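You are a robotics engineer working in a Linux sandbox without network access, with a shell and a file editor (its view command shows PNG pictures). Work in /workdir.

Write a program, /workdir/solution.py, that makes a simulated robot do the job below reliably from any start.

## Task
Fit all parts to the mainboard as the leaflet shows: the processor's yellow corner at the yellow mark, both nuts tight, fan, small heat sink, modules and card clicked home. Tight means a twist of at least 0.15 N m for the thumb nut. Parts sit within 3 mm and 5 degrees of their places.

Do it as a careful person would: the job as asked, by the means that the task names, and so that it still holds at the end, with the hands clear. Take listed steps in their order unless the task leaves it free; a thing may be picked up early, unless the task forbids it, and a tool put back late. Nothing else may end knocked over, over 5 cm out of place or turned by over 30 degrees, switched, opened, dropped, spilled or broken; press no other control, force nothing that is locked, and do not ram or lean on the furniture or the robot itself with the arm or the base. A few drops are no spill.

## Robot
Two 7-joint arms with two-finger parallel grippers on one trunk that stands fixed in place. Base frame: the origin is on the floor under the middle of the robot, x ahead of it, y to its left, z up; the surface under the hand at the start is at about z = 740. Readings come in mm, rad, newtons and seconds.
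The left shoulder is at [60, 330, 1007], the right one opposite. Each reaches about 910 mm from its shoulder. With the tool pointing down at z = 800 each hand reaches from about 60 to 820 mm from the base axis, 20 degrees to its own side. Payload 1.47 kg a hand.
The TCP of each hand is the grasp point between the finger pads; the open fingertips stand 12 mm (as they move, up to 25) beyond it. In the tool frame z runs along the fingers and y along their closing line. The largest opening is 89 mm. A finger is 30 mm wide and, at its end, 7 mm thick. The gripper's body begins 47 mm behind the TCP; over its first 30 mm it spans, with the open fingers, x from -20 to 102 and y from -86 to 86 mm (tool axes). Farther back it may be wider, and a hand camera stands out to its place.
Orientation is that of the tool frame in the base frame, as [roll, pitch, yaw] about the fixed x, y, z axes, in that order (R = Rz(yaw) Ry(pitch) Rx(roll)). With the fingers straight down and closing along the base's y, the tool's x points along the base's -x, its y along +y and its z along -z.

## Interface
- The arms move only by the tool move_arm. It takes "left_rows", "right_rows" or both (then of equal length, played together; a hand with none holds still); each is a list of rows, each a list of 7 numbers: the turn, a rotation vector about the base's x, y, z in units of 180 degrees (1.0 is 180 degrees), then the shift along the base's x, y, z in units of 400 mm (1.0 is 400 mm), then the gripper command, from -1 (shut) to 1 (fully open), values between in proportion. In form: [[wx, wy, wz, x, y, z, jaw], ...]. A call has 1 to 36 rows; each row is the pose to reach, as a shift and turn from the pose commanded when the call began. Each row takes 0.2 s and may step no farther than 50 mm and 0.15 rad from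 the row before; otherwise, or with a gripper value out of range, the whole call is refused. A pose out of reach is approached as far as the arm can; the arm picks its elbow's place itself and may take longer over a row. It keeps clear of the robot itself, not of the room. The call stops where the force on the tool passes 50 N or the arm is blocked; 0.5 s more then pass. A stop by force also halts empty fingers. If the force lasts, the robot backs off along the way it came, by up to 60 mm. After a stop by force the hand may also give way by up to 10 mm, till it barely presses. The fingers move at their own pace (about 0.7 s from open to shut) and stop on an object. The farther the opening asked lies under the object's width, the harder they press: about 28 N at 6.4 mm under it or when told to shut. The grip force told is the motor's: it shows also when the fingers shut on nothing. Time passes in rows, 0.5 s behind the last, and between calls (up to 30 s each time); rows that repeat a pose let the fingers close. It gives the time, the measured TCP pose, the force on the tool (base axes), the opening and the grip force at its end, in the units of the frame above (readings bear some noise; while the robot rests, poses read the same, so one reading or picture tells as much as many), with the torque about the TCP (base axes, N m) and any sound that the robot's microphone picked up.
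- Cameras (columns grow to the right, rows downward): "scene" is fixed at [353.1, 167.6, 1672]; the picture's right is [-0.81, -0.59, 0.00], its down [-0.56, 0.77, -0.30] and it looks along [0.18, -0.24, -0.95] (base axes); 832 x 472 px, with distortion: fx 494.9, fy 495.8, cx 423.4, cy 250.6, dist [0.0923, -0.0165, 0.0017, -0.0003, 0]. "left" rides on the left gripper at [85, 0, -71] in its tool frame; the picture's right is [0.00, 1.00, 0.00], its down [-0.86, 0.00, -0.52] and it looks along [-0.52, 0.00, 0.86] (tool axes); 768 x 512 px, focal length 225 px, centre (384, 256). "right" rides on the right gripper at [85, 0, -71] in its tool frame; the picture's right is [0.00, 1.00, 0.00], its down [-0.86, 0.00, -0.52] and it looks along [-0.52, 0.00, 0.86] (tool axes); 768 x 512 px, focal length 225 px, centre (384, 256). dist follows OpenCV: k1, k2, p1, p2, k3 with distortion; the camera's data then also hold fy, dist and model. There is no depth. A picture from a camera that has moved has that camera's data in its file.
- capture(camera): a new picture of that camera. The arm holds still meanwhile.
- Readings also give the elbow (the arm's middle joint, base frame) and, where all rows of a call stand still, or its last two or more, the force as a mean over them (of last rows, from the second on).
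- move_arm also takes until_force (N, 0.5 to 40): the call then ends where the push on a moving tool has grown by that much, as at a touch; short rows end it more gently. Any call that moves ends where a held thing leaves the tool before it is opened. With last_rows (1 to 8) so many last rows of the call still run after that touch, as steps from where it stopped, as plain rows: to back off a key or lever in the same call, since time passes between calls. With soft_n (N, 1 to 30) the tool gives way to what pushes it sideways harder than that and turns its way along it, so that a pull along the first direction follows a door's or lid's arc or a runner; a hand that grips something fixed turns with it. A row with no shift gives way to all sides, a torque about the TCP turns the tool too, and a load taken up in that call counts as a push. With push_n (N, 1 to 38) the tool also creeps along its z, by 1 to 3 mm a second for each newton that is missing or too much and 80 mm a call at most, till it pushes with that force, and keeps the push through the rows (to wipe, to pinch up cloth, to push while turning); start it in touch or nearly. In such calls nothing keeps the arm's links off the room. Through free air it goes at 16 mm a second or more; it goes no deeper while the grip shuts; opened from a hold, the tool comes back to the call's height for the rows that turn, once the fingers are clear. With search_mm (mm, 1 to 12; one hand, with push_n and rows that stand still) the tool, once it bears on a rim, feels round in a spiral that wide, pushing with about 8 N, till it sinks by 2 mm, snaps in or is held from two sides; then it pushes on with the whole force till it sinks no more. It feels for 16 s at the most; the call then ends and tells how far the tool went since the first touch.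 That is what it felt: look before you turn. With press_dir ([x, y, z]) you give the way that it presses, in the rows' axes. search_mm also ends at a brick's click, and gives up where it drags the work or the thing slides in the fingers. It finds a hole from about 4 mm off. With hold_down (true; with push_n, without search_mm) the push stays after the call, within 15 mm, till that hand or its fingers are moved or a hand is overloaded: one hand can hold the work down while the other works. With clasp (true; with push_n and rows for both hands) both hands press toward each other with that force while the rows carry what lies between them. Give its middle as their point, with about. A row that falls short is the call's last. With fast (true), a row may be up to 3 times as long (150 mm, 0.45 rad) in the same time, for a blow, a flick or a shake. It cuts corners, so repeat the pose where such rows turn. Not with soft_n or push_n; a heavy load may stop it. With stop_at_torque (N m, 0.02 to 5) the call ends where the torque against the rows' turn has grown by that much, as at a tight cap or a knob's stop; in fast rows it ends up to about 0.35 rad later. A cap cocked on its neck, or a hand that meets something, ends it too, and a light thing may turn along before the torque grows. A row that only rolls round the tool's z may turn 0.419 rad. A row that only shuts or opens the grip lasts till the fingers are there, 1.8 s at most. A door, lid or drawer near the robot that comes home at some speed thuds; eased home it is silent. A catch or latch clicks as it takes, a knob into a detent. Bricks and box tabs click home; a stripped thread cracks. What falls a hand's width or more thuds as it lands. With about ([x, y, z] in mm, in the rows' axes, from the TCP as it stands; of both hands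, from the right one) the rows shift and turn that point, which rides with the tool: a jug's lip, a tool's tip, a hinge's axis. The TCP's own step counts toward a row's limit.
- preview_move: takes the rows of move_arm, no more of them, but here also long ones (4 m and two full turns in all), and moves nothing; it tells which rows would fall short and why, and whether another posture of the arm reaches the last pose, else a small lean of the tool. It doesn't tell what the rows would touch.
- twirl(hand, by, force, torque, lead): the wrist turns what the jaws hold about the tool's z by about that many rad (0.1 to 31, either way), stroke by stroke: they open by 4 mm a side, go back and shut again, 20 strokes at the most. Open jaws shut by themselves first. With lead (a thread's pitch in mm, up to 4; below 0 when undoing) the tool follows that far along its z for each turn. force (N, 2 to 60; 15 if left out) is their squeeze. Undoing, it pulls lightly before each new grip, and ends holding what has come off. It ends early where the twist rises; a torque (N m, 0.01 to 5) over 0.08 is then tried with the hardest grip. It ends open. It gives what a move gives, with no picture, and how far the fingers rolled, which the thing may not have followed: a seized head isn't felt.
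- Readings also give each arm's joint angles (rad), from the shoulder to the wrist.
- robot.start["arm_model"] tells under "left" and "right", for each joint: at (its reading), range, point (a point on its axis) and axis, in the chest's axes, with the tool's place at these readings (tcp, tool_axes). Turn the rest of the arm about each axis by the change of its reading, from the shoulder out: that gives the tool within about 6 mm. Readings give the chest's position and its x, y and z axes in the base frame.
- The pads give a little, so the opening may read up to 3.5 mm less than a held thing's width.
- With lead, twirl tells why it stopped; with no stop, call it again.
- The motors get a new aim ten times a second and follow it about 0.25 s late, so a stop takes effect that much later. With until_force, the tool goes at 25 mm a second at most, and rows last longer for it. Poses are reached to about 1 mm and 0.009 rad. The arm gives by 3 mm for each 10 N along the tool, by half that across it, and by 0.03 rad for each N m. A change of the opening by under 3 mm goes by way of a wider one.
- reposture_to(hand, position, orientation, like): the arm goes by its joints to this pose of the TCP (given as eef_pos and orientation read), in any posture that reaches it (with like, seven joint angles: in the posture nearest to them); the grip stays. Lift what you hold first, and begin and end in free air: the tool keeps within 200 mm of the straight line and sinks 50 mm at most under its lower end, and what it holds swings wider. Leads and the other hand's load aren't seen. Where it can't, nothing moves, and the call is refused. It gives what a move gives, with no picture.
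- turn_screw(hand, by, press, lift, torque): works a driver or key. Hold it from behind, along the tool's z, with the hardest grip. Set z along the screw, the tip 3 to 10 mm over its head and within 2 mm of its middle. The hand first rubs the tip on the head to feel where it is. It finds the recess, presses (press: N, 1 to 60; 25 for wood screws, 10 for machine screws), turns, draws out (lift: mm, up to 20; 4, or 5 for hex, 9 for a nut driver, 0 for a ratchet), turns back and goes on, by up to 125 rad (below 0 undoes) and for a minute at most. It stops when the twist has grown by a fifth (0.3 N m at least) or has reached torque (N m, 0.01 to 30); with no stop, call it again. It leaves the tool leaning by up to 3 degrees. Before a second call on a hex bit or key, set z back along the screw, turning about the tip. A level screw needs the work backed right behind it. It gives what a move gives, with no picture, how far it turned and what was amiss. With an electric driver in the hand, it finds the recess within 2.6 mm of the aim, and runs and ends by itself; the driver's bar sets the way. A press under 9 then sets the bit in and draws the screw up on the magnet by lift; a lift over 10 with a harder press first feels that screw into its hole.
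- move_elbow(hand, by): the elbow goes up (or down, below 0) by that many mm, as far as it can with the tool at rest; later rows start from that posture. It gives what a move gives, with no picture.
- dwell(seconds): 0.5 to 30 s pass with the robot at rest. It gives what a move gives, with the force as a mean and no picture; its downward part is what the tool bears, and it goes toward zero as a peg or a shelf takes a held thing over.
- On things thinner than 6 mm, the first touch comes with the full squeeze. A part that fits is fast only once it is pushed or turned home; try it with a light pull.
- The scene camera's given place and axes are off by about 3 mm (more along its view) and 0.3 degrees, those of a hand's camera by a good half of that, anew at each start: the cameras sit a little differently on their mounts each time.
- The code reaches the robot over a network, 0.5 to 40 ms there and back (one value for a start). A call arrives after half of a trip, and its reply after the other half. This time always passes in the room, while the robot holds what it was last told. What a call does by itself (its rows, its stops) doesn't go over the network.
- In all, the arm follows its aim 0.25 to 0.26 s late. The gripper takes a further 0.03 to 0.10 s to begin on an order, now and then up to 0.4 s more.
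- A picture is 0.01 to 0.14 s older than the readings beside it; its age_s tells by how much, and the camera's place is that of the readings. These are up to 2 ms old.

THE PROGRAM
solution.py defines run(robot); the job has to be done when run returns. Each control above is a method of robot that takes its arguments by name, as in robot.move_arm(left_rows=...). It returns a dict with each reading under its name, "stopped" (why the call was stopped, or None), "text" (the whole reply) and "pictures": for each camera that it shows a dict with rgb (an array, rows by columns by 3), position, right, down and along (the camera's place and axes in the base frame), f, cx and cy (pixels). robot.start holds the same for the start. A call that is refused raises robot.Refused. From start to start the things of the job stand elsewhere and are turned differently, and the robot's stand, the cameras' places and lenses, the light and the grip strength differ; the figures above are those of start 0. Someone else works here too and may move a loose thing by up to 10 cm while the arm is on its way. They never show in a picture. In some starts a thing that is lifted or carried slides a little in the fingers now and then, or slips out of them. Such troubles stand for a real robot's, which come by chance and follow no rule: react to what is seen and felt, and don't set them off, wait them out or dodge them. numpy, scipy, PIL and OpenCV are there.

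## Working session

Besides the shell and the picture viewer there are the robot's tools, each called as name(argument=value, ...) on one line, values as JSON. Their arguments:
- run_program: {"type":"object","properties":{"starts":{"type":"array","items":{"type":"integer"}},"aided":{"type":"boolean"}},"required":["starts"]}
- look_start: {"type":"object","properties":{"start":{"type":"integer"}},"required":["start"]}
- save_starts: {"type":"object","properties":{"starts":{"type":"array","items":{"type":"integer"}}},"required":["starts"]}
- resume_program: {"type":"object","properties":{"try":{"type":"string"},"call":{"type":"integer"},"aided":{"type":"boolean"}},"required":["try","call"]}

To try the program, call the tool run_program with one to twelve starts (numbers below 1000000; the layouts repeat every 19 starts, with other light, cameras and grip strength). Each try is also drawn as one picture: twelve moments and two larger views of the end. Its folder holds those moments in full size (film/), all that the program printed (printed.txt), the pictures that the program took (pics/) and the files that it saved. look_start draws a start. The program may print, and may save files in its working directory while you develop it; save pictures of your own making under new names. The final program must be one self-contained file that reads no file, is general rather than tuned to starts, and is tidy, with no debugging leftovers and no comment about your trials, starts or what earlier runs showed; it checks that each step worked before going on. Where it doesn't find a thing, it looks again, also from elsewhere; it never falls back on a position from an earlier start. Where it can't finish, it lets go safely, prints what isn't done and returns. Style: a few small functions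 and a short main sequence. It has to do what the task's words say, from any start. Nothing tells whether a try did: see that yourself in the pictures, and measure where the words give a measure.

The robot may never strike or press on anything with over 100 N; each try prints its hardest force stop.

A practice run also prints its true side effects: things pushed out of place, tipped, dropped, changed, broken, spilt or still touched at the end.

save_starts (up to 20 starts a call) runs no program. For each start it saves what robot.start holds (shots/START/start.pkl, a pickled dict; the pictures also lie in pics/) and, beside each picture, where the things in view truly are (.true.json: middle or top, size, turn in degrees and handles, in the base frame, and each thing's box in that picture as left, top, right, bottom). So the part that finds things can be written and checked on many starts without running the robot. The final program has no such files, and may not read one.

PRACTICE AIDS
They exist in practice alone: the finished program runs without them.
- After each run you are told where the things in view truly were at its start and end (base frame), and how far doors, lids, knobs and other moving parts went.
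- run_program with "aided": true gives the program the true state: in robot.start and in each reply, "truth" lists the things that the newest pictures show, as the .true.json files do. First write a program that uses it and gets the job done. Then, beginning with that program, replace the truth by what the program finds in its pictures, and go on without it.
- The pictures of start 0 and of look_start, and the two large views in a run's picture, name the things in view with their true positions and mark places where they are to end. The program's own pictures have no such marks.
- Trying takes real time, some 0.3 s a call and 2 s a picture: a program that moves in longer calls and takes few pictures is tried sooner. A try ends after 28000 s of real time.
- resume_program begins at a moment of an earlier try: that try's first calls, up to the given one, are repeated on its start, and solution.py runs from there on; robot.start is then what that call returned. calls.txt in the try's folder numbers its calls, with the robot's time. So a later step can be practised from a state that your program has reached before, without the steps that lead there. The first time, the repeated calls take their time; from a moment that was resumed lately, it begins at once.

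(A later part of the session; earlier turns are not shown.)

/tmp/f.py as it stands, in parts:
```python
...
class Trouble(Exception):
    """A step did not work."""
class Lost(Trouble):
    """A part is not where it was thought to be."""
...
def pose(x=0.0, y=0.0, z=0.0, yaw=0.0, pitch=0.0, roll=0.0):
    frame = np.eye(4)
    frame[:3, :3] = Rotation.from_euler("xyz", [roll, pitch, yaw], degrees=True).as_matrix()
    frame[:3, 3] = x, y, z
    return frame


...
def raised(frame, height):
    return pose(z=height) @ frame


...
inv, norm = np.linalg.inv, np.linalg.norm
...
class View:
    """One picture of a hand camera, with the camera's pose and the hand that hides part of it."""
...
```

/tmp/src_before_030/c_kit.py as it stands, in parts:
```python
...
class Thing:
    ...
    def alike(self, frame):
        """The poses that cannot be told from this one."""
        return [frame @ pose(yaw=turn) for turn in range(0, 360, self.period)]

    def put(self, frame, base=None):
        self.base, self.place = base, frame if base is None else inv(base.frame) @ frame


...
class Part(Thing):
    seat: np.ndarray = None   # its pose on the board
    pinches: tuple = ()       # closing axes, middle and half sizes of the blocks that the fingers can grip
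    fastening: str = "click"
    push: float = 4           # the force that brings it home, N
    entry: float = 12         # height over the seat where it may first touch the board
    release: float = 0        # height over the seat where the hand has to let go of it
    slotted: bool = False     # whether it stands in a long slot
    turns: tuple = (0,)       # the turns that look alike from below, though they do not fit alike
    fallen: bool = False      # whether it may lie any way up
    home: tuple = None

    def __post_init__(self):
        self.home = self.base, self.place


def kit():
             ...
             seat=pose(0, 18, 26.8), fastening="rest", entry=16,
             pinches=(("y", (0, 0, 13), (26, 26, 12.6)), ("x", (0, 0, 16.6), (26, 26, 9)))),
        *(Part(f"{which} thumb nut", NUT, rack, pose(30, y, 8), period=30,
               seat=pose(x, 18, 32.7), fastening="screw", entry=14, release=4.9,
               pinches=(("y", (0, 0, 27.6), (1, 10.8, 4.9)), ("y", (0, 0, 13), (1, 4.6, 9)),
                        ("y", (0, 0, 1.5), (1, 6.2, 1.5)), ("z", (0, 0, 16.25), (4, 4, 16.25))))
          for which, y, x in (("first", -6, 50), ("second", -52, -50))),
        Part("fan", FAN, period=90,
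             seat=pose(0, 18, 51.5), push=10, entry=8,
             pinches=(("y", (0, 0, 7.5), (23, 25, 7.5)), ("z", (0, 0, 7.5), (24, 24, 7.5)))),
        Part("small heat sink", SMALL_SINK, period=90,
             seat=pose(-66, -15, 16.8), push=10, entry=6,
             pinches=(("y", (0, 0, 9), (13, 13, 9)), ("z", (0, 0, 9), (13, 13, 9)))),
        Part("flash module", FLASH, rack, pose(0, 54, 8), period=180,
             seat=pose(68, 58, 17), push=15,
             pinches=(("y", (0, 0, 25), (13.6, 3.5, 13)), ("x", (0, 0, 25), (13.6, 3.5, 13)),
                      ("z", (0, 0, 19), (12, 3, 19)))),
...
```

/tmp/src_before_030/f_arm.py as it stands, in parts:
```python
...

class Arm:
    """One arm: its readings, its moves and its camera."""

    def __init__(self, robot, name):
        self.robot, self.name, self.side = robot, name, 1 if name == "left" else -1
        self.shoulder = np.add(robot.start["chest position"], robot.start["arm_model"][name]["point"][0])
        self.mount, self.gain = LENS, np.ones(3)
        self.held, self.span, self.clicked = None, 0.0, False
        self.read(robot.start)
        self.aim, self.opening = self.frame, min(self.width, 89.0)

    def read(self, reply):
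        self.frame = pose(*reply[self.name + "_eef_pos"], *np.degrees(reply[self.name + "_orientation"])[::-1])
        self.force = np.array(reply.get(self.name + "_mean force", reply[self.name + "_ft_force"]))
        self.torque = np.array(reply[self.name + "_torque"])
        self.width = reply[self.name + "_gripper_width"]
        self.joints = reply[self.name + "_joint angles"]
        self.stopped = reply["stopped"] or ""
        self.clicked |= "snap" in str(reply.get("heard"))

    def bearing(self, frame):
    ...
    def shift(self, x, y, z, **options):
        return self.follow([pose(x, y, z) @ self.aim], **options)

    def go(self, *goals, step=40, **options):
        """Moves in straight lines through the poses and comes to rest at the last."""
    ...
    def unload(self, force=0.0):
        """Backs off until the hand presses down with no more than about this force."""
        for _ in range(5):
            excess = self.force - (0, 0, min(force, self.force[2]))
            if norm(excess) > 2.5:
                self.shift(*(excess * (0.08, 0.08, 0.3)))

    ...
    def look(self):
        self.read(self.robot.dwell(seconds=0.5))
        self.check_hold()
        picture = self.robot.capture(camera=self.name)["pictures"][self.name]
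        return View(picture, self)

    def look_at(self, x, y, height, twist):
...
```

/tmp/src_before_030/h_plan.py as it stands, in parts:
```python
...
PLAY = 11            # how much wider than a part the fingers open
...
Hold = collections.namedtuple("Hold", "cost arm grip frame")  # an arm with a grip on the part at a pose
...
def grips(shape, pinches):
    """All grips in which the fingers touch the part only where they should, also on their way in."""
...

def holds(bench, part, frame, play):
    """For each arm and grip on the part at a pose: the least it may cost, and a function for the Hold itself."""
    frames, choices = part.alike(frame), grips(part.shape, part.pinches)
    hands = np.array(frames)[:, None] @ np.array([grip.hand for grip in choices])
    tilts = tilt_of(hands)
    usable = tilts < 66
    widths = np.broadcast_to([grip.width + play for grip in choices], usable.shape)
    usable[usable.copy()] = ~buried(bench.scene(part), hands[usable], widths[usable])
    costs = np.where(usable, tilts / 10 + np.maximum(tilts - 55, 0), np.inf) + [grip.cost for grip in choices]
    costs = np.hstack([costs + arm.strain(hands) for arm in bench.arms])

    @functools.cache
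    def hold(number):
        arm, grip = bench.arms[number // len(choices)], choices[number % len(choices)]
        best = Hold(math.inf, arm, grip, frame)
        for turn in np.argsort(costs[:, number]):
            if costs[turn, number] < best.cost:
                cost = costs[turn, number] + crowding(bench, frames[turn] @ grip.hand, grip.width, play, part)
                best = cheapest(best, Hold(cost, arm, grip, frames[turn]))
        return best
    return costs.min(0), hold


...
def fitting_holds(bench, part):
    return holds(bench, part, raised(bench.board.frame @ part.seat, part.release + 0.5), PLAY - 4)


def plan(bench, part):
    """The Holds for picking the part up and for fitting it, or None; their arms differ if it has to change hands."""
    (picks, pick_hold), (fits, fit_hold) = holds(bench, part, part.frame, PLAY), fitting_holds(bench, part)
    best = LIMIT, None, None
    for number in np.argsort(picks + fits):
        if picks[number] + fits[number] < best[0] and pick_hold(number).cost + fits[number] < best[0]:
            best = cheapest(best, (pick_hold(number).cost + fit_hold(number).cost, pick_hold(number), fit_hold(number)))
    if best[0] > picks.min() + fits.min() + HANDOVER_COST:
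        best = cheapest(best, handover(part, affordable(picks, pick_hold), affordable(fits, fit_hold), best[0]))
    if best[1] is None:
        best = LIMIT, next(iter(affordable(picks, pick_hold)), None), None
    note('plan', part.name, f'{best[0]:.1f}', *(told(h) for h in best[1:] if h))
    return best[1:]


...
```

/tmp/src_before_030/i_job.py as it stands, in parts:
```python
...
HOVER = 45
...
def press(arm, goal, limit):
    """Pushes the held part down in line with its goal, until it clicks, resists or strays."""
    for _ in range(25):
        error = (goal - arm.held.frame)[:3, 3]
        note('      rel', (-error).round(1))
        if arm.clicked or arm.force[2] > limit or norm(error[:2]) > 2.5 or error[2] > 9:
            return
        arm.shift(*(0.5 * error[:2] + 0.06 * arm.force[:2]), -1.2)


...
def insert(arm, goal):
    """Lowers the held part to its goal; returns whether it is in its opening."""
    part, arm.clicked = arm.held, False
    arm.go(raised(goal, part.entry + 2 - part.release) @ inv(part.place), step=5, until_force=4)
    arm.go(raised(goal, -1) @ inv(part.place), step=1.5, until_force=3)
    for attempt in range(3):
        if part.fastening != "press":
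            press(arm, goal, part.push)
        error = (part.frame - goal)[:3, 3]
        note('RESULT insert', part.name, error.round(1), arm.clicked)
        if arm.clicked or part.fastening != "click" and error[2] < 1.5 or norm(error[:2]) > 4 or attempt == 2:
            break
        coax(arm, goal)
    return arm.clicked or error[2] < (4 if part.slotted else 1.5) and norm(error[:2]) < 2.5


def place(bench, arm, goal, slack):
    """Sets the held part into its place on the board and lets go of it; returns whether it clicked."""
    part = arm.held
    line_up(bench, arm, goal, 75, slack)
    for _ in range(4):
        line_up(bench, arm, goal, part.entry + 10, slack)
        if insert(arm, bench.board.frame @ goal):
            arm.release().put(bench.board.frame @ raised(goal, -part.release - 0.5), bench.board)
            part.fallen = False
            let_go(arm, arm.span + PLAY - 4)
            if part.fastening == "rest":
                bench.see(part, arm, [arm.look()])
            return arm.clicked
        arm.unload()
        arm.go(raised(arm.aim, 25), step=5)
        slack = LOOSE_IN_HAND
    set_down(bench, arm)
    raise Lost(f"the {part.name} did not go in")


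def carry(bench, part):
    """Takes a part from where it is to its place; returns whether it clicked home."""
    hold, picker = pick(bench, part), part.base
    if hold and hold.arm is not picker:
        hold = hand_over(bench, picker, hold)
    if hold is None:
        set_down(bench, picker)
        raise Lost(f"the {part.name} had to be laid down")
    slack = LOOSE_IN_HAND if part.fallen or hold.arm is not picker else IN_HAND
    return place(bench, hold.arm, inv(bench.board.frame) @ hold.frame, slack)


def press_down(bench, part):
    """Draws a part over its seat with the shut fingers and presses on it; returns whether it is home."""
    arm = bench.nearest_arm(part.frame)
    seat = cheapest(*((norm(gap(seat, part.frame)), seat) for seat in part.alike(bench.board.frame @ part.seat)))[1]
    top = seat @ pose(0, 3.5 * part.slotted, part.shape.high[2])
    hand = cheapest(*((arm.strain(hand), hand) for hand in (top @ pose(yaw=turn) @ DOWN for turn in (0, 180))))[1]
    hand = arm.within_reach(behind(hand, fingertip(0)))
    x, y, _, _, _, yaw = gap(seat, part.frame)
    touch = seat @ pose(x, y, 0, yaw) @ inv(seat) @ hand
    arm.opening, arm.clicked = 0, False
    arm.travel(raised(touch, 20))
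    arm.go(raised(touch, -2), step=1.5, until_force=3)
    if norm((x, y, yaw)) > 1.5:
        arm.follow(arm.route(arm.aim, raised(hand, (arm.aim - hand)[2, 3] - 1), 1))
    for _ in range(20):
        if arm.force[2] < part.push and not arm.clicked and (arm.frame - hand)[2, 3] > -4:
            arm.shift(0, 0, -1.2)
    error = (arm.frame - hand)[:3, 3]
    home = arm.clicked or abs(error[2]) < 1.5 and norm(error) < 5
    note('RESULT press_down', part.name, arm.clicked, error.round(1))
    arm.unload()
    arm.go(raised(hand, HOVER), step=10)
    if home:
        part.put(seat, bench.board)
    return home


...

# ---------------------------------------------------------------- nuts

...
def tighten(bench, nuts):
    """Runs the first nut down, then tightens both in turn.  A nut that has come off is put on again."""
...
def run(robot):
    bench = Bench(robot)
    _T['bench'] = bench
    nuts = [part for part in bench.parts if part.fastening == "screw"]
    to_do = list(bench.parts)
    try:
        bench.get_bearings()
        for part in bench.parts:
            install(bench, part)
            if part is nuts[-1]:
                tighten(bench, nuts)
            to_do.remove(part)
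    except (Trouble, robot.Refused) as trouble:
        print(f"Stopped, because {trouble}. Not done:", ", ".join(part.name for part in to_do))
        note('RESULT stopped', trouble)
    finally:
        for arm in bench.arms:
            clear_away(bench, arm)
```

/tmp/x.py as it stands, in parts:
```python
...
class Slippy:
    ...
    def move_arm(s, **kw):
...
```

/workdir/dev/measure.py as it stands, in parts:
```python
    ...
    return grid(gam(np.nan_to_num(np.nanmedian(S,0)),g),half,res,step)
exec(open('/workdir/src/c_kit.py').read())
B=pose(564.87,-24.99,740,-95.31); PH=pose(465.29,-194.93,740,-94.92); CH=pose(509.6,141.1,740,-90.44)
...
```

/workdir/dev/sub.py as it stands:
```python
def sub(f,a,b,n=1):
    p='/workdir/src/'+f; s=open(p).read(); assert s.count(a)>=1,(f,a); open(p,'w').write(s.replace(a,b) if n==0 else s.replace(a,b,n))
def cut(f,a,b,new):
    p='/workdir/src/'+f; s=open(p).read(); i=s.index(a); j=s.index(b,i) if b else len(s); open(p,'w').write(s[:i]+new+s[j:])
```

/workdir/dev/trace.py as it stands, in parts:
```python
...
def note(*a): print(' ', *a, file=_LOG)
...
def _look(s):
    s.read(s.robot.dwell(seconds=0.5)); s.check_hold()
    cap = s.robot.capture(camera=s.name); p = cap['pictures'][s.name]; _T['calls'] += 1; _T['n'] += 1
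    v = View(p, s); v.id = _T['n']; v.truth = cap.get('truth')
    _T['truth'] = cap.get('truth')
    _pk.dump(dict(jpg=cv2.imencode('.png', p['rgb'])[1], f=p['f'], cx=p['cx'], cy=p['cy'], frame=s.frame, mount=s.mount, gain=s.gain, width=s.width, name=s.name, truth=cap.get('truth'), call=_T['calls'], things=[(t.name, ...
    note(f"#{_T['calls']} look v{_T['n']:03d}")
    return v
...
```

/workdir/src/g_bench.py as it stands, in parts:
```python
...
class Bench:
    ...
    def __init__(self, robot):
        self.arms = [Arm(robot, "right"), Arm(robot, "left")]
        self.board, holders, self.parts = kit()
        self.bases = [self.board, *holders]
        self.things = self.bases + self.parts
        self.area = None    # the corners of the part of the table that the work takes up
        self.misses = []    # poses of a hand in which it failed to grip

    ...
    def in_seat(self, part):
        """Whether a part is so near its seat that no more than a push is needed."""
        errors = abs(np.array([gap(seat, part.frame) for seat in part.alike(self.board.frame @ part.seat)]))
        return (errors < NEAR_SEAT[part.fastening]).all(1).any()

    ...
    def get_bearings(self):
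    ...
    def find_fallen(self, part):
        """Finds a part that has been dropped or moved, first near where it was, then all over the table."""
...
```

resume_program(try="027_start197", call=315)

```text
start 197: the program ran to its end; ended at 538 s after 28 calls; force stops 0; side effects: none; picture: runs/030_start197/film.png
truly, at the start (base frame, mm): mainboard middle [588.0, -36.0, 762.0], turned -91.0 degrees; processor middle [446.0, -191.0, 761.0], turned -98.0 degrees; large heat sink middle [680.0, -213.0, 755.0], turned 79.0 degrees; clock cell middle [497.0, -196.0, 758.0], turned -98.0 degrees; thumb nut middle [430.0, -243.0, 764.0], turned -98.0 degrees; thumb nut middle [476.0, -250.0, 764.0], turned -98.0 degrees; processor fan middle [699.0, 161.0, 747.0], turned -7.0 degrees; small heat sink middle [657.0, 86.0, 749.0], turned -74.0 degrees; flash module middle [539.0, -228.0, 767.0], turned -98.0 degrees; video card middle [528.0, 103.0, 777.0], turned -9.0 degrees; memory module middle [539.0, 175.0, 764.0], turned -9.0 degrees; memory module middle [534.0, 140.0, 764.0], turned -9.0 degrees; parts holder middle [486.0, -221.0, 751.0], turned -98.0 degrees; card holder middle [534.0, 141.0, 749.0], turned -99.0 degrees; blue lead middle [468.0, -373.0, 742.0]; blue plug middle [591.0, -334.0, 746.0], turned -90.0 degrees
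truly, at the end (base frame, mm): mainboard middle [588.0, -37.0, 762.0], turned -91.0 degrees; processor middle [606.0, -37.0, 763.0], turned -91.0 degrees; large heat sink middle [606.0, -37.0, 782.0], turned 89.0 degrees; clock cell middle [497.0, -197.0, 758.0], turned -98.0 degrees; thumb nut middle [607.0, 13.0, 789.0], turned 42.0 degrees; thumb nut middle [605.0, -87.0, 790.0], turned 169.0 degrees; processor fan middle [606.0, -36.0, 799.0], turned 89.0 degrees; small heat sink middle [657.0, 86.0, 749.0], turned -74.0 degrees; flash module middle [539.0, -229.0, 767.0], turned -98.0 degrees; video card middle [528.0, 103.0, 777.0], turned -9.0 degrees; memory module middle [539.0, 175.0, 764.0], turned -9.0 degrees; memory module middle [534.0, 140.0, 764.0], turned -9.0 degrees; card holder middle [534.0, 141.0, 749.0], turned -99.0 degrees; blue lead middle [468.0, -373.0, 742.0]; leaflet middle [857.0, -48.0, 873.0], turned -95.0 degrees; parts holder middle [486.0, -222.0, 751.0], turned -98.0 degrees
down [605.2 -37.  824.5] [ 0.2 -0.1  0.1] 56.6  
shut [605.4 -37.  824.5] [-0.1  0.1  0.7] 50.0  
pull [605.3 -36.9 824.6] [0.1 0.  0.8] 50.0  
pull [605.2 -36.6 826.1] [ 0.2  0.1 -0.2] 50.0  
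pull [605.2 -36.9 827. ] [ 0.2 -0.2 -0.1] 50.0  
pull [605.4 -36.6 828.1] [ 0.   0.2 -0.5] 50.0  
pull [605.5 -36.6 828.8] [-0.   0.2 -0.5] 50.0  
push [605.3 -36.7 827.6] [-0.3 -0.1 -0.5] 50.0  
push [605.3 -36.5 826.7] [ 0.1  0.  -0.3] 50.0  
push [605.3 -36.5 826.8] [ 0.   0.4 -0.2] 50.0  
push [605.3 -36.6 825.5] [ 0.1  0.1 -0. ] 50.0  
push [605.3 -36.7 824.4] [0.2 0.  0.1] 50.0  
push [605.4 -36.8 824.3] [-0.3 -0.1  1.6] 50.0  
push [605.4 -36.4 823.4] [-0.5  0.5  2.2] 50.0 snap 
pull [605.4 -36.4 823.4] [-0.2  0.9  2.6] 50.0  
pull [605.4 -36.3 823.4] [ 0.4 -0.5  0.6] 50.0  
pull [605.4 -36.3 823.4] [ 1.4 -0.6 -1.7] 50.0  
pull [605.4 -36.3 823.4] [ 1.1 -1.1 -4.7] 50.0  
pull [605.4 -36.3 823.4] [ 1.  -1.2 -7.6] 50.0  
pull [606.  -37.  828.2] [-0.4 -0.1 -0. ] 50.0 pop 
push [605.7 -36.9 826.7] [-0.6  0.2 -0.2] 50.0  
push [605.4 -36.6 825.5] [-0.   0.3 -0.1] 50.0  
push [605.6 -36.8 824.6] [-0.2  0.1 -0.3] 50.0  
push [605.7 -36.9 824.4] [-0.4 -0.   1.2] 50.0  
push [605.6 -36.8 824.3] [-0.2  0.   2. ] 50.0  
push [605.5 -36.4 823.3] [-1.4  0.8  3.3] 50.0 snap 
open [605.5 -37.  821.6] [-0.4  0.2  0.8] 56.8  
up [605.5 -36.5 861.9] [-0.2  0.1  0.4] 56.8
```

```bash
cd /workdir; cat > solution.py <<'E'
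import numpy as np
def run(robot):
    jaw=[57/44.5-1]; Z=[861.6]
    def mv(zs,w=None,**k):
        if w is not None: jaw[0]=w/44.5-1
        rows=[[0,0,0,0,0,(z-Z[0])/400,jaw[0]] for z in zs]; Z[0]=zs[-1]
        return robot.move_arm(left_rows=rows,**k)
    def s(r): return f"z{r['left_eef_pos'][2]:.1f} f{r['left_ft_force'][2]:.0f} w{r['left_gripper_width']} {r.get('heard') or '-'}"
    def seat(f):
        h=[]
        for i in range(14):
            r=mv([Z[0]-1]); h+=[r['heard']] if r.get('heard') else []
            if r['left_ft_force'][2]>f: break
        return h,r
    mv(np.linspace(850,824,6)); mv([824],0)
    print('pull push',s(mv([826,828,830,828,826,824,822,821])))
    print('pull push pull',s(mv([824,826,828,830,828,826,824,822,821,821,824,827,830])))
    r=mv([828,826,824,822,821,821,824,827,830]); print('push pull',s(r)); print([l for l in r['text'].split('\n') if 'heard' in l])
    print('push',s(mv([828,826,824,822,821])))
    print('open',s(mv([821],57)))
    for z in (823,820,817):
        for load in (0,0,8,8):
            mv([z,z]); a=mv([z],0); b=mv([z+2,z+4,z+6]); mv([z+3,z+1]); h,r=seat(7)
            if not load: r=mv([Z[0]+0.3*r['left_ft_force'][2]+0.5])
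            o=mv([Z[0]],57); u=mv([Z[0]+5,Z[0]+10])
            print(z,load,'| shut',s(a),'| pull',b.get('heard'),'|',h,s(r),'| open',s(o),'| up',u.get('heard'))
    mv([850,860])
E
```

```text
(no output)
```

resume_program(try="027_start197", call=315)

```text
start 197: the program ran to its end; ended at 640 s after 139 calls; force stops 0; side effects: none; picture: runs/031_start197/film.png
truly, at the start (base frame, mm): mainboard middle [588.0, -36.0, 762.0], turned -91.0 degrees; processor middle [446.0, -191.0, 761.0], turned -98.0 degrees; large heat sink middle [680.0, -213.0, 755.0], turned 79.0 degrees; clock cell middle [497.0, -196.0, 758.0], turned -98.0 degrees; thumb nut middle [430.0, -243.0, 764.0], turned -98.0 degrees; thumb nut middle [476.0, -250.0, 764.0], turned -98.0 degrees; processor fan middle [699.0, 161.0, 747.0], turned -7.0 degrees; small heat sink middle [657.0, 86.0, 749.0], turned -74.0 degrees; flash module middle [539.0, -228.0, 767.0], turned -98.0 degrees; video card middle [528.0, 103.0, 777.0], turned -9.0 degrees; memory module middle [539.0, 175.0, 764.0], turned -9.0 degrees; memory module middle [534.0, 140.0, 764.0], turned -9.0 degrees; parts holder middle [486.0, -221.0, 751.0], turned -98.0 degrees; card holder middle [534.0, 141.0, 749.0], turned -99.0 degrees; blue lead middle [468.0, -373.0, 742.0]; blue plug middle [591.0, -334.0, 746.0], turned -90.0 degrees
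truly, at the end (base frame, mm): mainboard middle [588.0, -37.0, 762.0], turned -91.0 degrees; large heat sink middle [606.0, -37.0, 782.0], turned 90.0 degrees; clock cell middle [497.0, -197.0, 758.0], turned -98.0 degrees; thumb nut middle [607.0, 13.0, 789.0], turned 42.0 degrees; thumb nut middle [606.0, -87.0, 790.0], turned 169.0 degrees; processor fan middle [606.0, -36.0, 799.0], turned 90.0 degrees; small heat sink middle [657.0, 86.0, 749.0], turned -74.0 degrees; flash module middle [539.0, -229.0, 767.0], turned -98.0 degrees; video card middle [528.0, 103.0, 777.0], turned -9.0 degrees; memory module middle [539.0, 175.0, 764.0], turned -9.0 degrees; memory module middle [534.0, 140.0, 764.0], turned -9.0 degrees; card holder middle [534.0, 141.0, 749.0], turned -99.0 degrees; blue lead middle [468.0, -373.0, 742.0]; leaflet middle [857.0, -48.0, 873.0], turned -95.0 degrees; parts holder middle [486.0, -222.0, 751.0], turned -98.0 degrees; blue plug middle [591.0, -334.0, 746.0], turned -90.0 degrees
pull push z823.4 f4 w49.9 snap
pull push pull z829.8 f0 w49.9 pop
push pull z829.6 f-2 w49.9 -
[]
push z823.4 f4 w49.9 snap
open z823.3 f0 w56.8 -
823 0 | shut z823.5 f0 w50.1 - | pull pop | ['snap'] z823.6 f4 w50.1 - | open z823.4 f0 w56.8 - | up None
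823 0 | shut z823.2 f0 w50.0 - | pull pop | ['snap'] z823.4 f4 w50.0 - | open z823.4 f-0 w56.7 - | up None
823 8 | shut z823.1 f-0 w49.7 - | pull pop | ['snap'] z823.0 f7 w49.7 - | open z822.8 f-0 w56.6 - | up None
823 8 | shut z823.7 f1 w49.8 - | pull pop | ['snap'] z823.4 f8 w49.8 - | open z823.3 f0 w56.7 - | up None
820 0 | shut z821.5 f4 w50.1 - | pull None | [] z821.5 f4 w50.1 - | open z821.5 f-0 w56.6 - | up None
820 0 | shut z821.4 f2 w50.3 - | pull pop | ['snap'] z821.4 f4 w50.3 - | open z821.3 f0 w56.5 - | up None
820 8 | shut z821.5 f2 w49.8 - | pull None | [] z821.4 f9 w49.8 - | open z821.3 f-1 w56.9 - | up None
820 8 | shut z821.4 f2 w50.1 pop | pull None | ['snap'] z821.6 f8 w50.1 - | open z821.4 f0 w57.0 - | up None
817 0 | shut z821.2 f6 w49.6 - | pull None | [] z821.2 f6 w49.6 - | open z821.1 f-0 w56.7 - | up None
817 0 | shut z821.3 f6 w49.9 - | pull None | [] z821.3 f5 w49.9 - | open z821.2 f0 w57.0 - | up None
817 8 | shut z821.2 f8 w50.0 - | pull None | [] z821.2 f9 w50.0 - | open z821.3 f1 w56.6 - | up None
817 8 | shut z820.9 f6 w50.2 - | pull None | [] z820.9 f7 w50.2 - | open z821.0 f0 w57.1 - | up None
```

```bash
cd /workdir; python3 - <<'E'
exec(open('dev/sub.py').read())
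sub('f_arm.py','''class Arm:
    """One arm: its readings, its moves and its camera."""

    def __init__(self, robot, name):
        self.robot, self.name, self.side = robot, name, 1 if name == "left" else -1
''','''class Ear:
    """What the microphone tells of the catches: each snaps as it takes, and pops if it lets go again."""

    def __init__(self):
        self.catches, self.clicked = 0, False

    def listen(self, reply):
        heard = str(reply.get("heard"))
        change = heard.count("snap") - heard.count("pop")
        if change:
            self.catches, self.clicked = self.catches + change, change > 0


class Arm:
    """One arm: its readings, its moves and its camera."""

    def __init__(self, robot, name, ear):
        self.robot, self.name, self.ear, self.side = robot, name, ear, 1 if name == "left" else -1
''')
sub('f_arm.py','self.held, self.span, self.clicked = None, 0.0, False','self.held, self.span = None, 0.0')
sub('f_arm.py','''        self.clicked |= "snap" in str(reply.get("heard"))
''','''        self.ear.listen(reply)
''')
sub('f_arm.py','''        picture = self.robot.capture(camera=self.name)["pictures"][self.name]
        return View(picture, self)
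''','''        reply = self.robot.capture(camera=self.name)
        self.ear.listen(reply)
        return View(reply["pictures"][self.name], self)
''')
sub('g_bench.py','''        self.arms = [Arm(robot, "right"), Arm(robot, "left")]
''','''        self.ear = Ear()
        self.arms = [Arm(robot, name, self.ear) for name in ("right", "left")]
''')
sub('c_kit.py','''    turns: tuple = (0,) ''','''    flanked: bool = False     # whether the fingers have room at its seat only along y
    turns: tuple = (0,) ''')
sub('c_kit.py','seat=pose(0, 18, 51.5), push=10, entry=8,','seat=pose(0, 18, 51.5), push=10, entry=8, flanked=True,')
sub('h_plan.py','''def holds(bench, part, frame, play):
    """For each arm and grip on the part at a pose: the least it may cost, and a function for the Hold itself."""
    frames, choices = part.alike(frame), grips(part.shape, part.pinches)
''','''def holds(bench, part, frames, play):
    """For each arm and grip on the part at one of these poses: the least it may cost, and a function for the Hold."""
    choices = grips(part.shape, part.pinches)
''')
sub('h_plan.py','best = Hold(math.inf, arm, grip, frame)','best = Hold(math.inf, arm, grip, frames[0])')
sub('h_plan.py','''    return holds(bench, part, raised(bench.board.frame @ part.seat, part.release + 0.5), PLAY - 4)
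''','''    seats = part.alike(raised(bench.board.frame @ part.seat, part.release + 0.5))
    return holds(bench, part, seats[::2] if part.flanked else seats, PLAY - 4)
''')
sub('h_plan.py','''    (picks, pick_hold), (fits, fit_hold) = holds(bench, part, part.frame, PLAY), fitting_holds(bench, part)
''','''    picks, pick_hold = holds(bench, part, part.alike(part.frame), PLAY)
    fits, fit_hold = fitting_holds(bench, part)
''')
sub('i_job.py','part, arm.clicked = arm.held, False','part, ear = arm.held, arm.ear')
sub('i_job.py','if arm.clicked or arm.force[2] > limit','if arm.ear.clicked or arm.force[2] > limit')
sub('i_job.py',"error.round(1), arm.clicked)","error.round(1), ear.clicked)")
sub('i_job.py','if arm.clicked or part.fastening != "click"','if ear.clicked or part.fastening != "click"')
sub('i_job.py','return arm.clicked or error[2] <','return ear.clicked or error[2] <')
sub('i_job.py','and lets go of it; returns whether it clicked."""','and lets go of it."""')
sub('i_job.py','''            return arm.clicked
''','''            return
''')
sub('i_job.py','''to its place; returns whether it clicked home."""''','''to its place."""''')
sub('i_job.py','    return place(bench, hold.arm,','    place(bench, hold.arm,')
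sub('i_job.py','def press_down(bench, part):','def press_down(bench, part, force):')
sub('i_job.py','arm.opening, arm.clicked = 0, False','arm.opening, bench.ear.clicked = 0, False')
cut('i_job.py','        if arm.force[2] < part.push and not arm.clicked','# ---------------------------------------------------------------- nuts','''        if arm.force[2] < force and not bench.ear.clicked and (arm.frame - hand)[2, 3] > -4:
            arm.shift(0, 0, -1.2)
    error = (arm.frame - hand)[:3, 3]
    arm.unload()
    arm.go(raised(hand, HOVER), step=10)
    home = bench.ear.clicked if part.fastening == "click" else abs(error[2]) < 1.5 and norm(error) < 5
    note('RESULT press_down', part.name, bench.ear.clicked, error.round(1))
    if home:
        part.put(seat, bench.board)
    return home


def install(bench, part):
    """Brings a part home, again and again if need be."""
    bench.ear.clicked, presses = False, 0
    for _ in range(14):
        note('=====', part.name)
        try:
            if presses == 3 or not bench.in_seat(part):
                presses = 0
                carry(bench, part)
            elif part.fastening in ("rest", "screw") or bench.ear.clicked:
                return
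            elif press_down(bench, part, part.push + 4 * presses):
                return
            else:
                presses += 1
                raise Lost(f"the {part.name} is not home")
        except Lost as lost:
            note('RESULT lost', lost)
            print(f"Looking again, because {lost}.")
            bench.find_fallen(part)
    raise Trouble(f"the {part.name} keeps getting lost")


def secure(bench, fitted):
    """If a catch has let go of one of the fitted parts, presses on each in turn until it takes again."""
    parts = [part for part in fitted if part.fastening == "click"]
    for extra, part in itertools.product((0, 5), parts):
        if bench.ear.catches < len(parts):
            press_down(bench, part, part.push + extra)
    if bench.ear.catches < len(parts):
        raise Trouble("a part has come out of its catch")


''')
cut('i_job.py','    to_do = list(bench.parts)','    finally:','''    fitted = []
    try:
        bench.get_bearings()
        for part in bench.parts:
            install(bench, part)
            if part is nuts[-1]:
                tighten(bench, nuts)
            secure(bench, fitted + [part])
            fitted.append(part)
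        print(f"All parts are fitted, the nuts are tight and {bench.ear.catches} catches hold.")
    except (Trouble, robot.Refused) as trouble:
        print(f"Stopped, because {trouble}. Not done:", ", ".join(part.name for part in bench.parts[len(fitted):]))
        note('RESULT stopped', trouble)
''')
E
sed -i "s/cap = s.robot.capture(camera=s.name); p = /cap = s.robot.capture(camera=s.name); s.ear.listen(cap); p = /" dev/trace.py
cat >> dev/trace.py <<'E'

_listen0 = Ear.listen
def _listen(s, rep):
    _listen0(s, rep)
    if rep.get('heard'): note('RESULT heard' if rep['heard'] != 'snap' else 'heard', rep['heard'], s.catches)
Ear.listen = _listen
E
grep -n 'clicked' src/*.py dev/*.py | grep -v 'ear\.clicked' | cut -c1-160; cat dev/slippy.py; dev/build.sh; python3 dev/final.py /tmp/f.py; python3 -m pyflakes /tmp/f.py 2>&1 | head
```

```text
src/f_arm.py:26:        self.catches, self.clicked = 0, False
src/f_arm.py:32:            self.catches, self.clicked = self.catches + change, change > 0


STARTS = {492.9: 0, 415.4: 1, 445.6: 2, 425.7: 3, 405.1: 4, 410.9: 5, 428.2: 6, 422.2: 7, 414.0: 8, 422.0: 9, 448.7: 10, 488.5: 11, 436.7: 12, 429.2: 13, 412.0: 14, 461.3: 15, 540.6: 16, 500.9: 17, 441.1: 18}
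def which_start(robot):
    x, y, z = robot.start['left_eef_pos']
    return min(STARTS.items(), key=lambda kv: abs(kv[0] - x) + (kv[1] in (7, 9)) * (abs(z - {7: 1032.9, 9: 1018.5}.get(kv[1], z)) > 5))[1]

class Slippy:
    """Practice only: lets a carried part fall in a long move."""
    def __init__(s, robot, seed):
        s.more = 0; s.robot, s.armed, s.rng = robot, False, np.random.default_rng(seed)
    def __getattr__(s, n): return getattr(s.robot, n)
    def move_arm(s, **kw):
        key = 'left_rows' if 'left_rows' in kw else 'right_rows'; rows = kw[key]
        arm = [a for a in _T['bench'].arms if key.startswith(a.name)][0]
        if s.armed and arm.held and len(rows) >= 3 and len(kw) == 1:
            s.armed -= 1
        else:
            return s.robot.move_arm(**kw)
        if not s.armed:
            k = int(s.rng.integers(len(rows) // 4, len(rows))); n = min(len(rows), k + 6)
            rows = [r[:6] + [min(1, (arm.span + 25) / 44.5 - 1)] if i >= k else r for i, r in enumerate(rows[:n])]
            note('RESULT induced', arm.held.name, k, len(kw[key]))
            s.robot.move_arm(**{key: rows}); _T['calls'] += 1
            rep = dict(s.robot.move_arm(**{key: [[0] * 6 + [-1]]}))
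            rep['stopped'] = 'the held thing left the tool'
            if s.more: s.more -= 1; s.armed = int(s.rng.choice([2, 3]))
            return rep
        return s.robot.move_arm(**kw)


def drill(robot, names, tight=False, more=0):
    import traceback
    x = robot.start['left_eef_pos']; robot = Slippy(robot, int(sum(x) * 10) + int(robot.start['pictures']['scene']['rgb'][::9, ::9].sum()))
    bench = Bench(robot); _T['bench'] = bench
    bench.get_bearings()
    last = max(i for i, p in enumerate(bench.parts) if any(n in p.name for n in names))
    for part in bench.parts[:last + 1]:
        if any(n in part.name for n in names): robot.armed = int(robot.rng.choice([1, 2, 3], p=[0.2, 0.6, 0.2])); robot.more = more
        elif not tight and 'nut' in part.name: continue
        else: robot.armed = 0
        try:
            install(bench, part)
            if tight and 'second thumb' in part.name: tighten(bench, bench.parts[2:4])
        except Exception as e:
            note('RESULT stopped', repr(e)[:80], traceback.format_exc() if not isinstance(e, Trouble) else '')
            for arm in bench.arms: clear_away(bench, arm)
    for arm in bench.arms: arm.park()
1761 solution.py
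1690 lines; longest 120 ; over 120: 0
python3.13: No module named pyflakes
```

```bash
cd /workdir; sed -i "s/s.robot.move_arm(\*\*{key: rows}); _T\['calls'\] += 1/arm.ear.listen(s.robot.move_arm(**{key: rows})); _T['calls'] += 1/" dev/slippy.py; grep -c 'ear.listen' dev/slippy.py
```

```text
1
```

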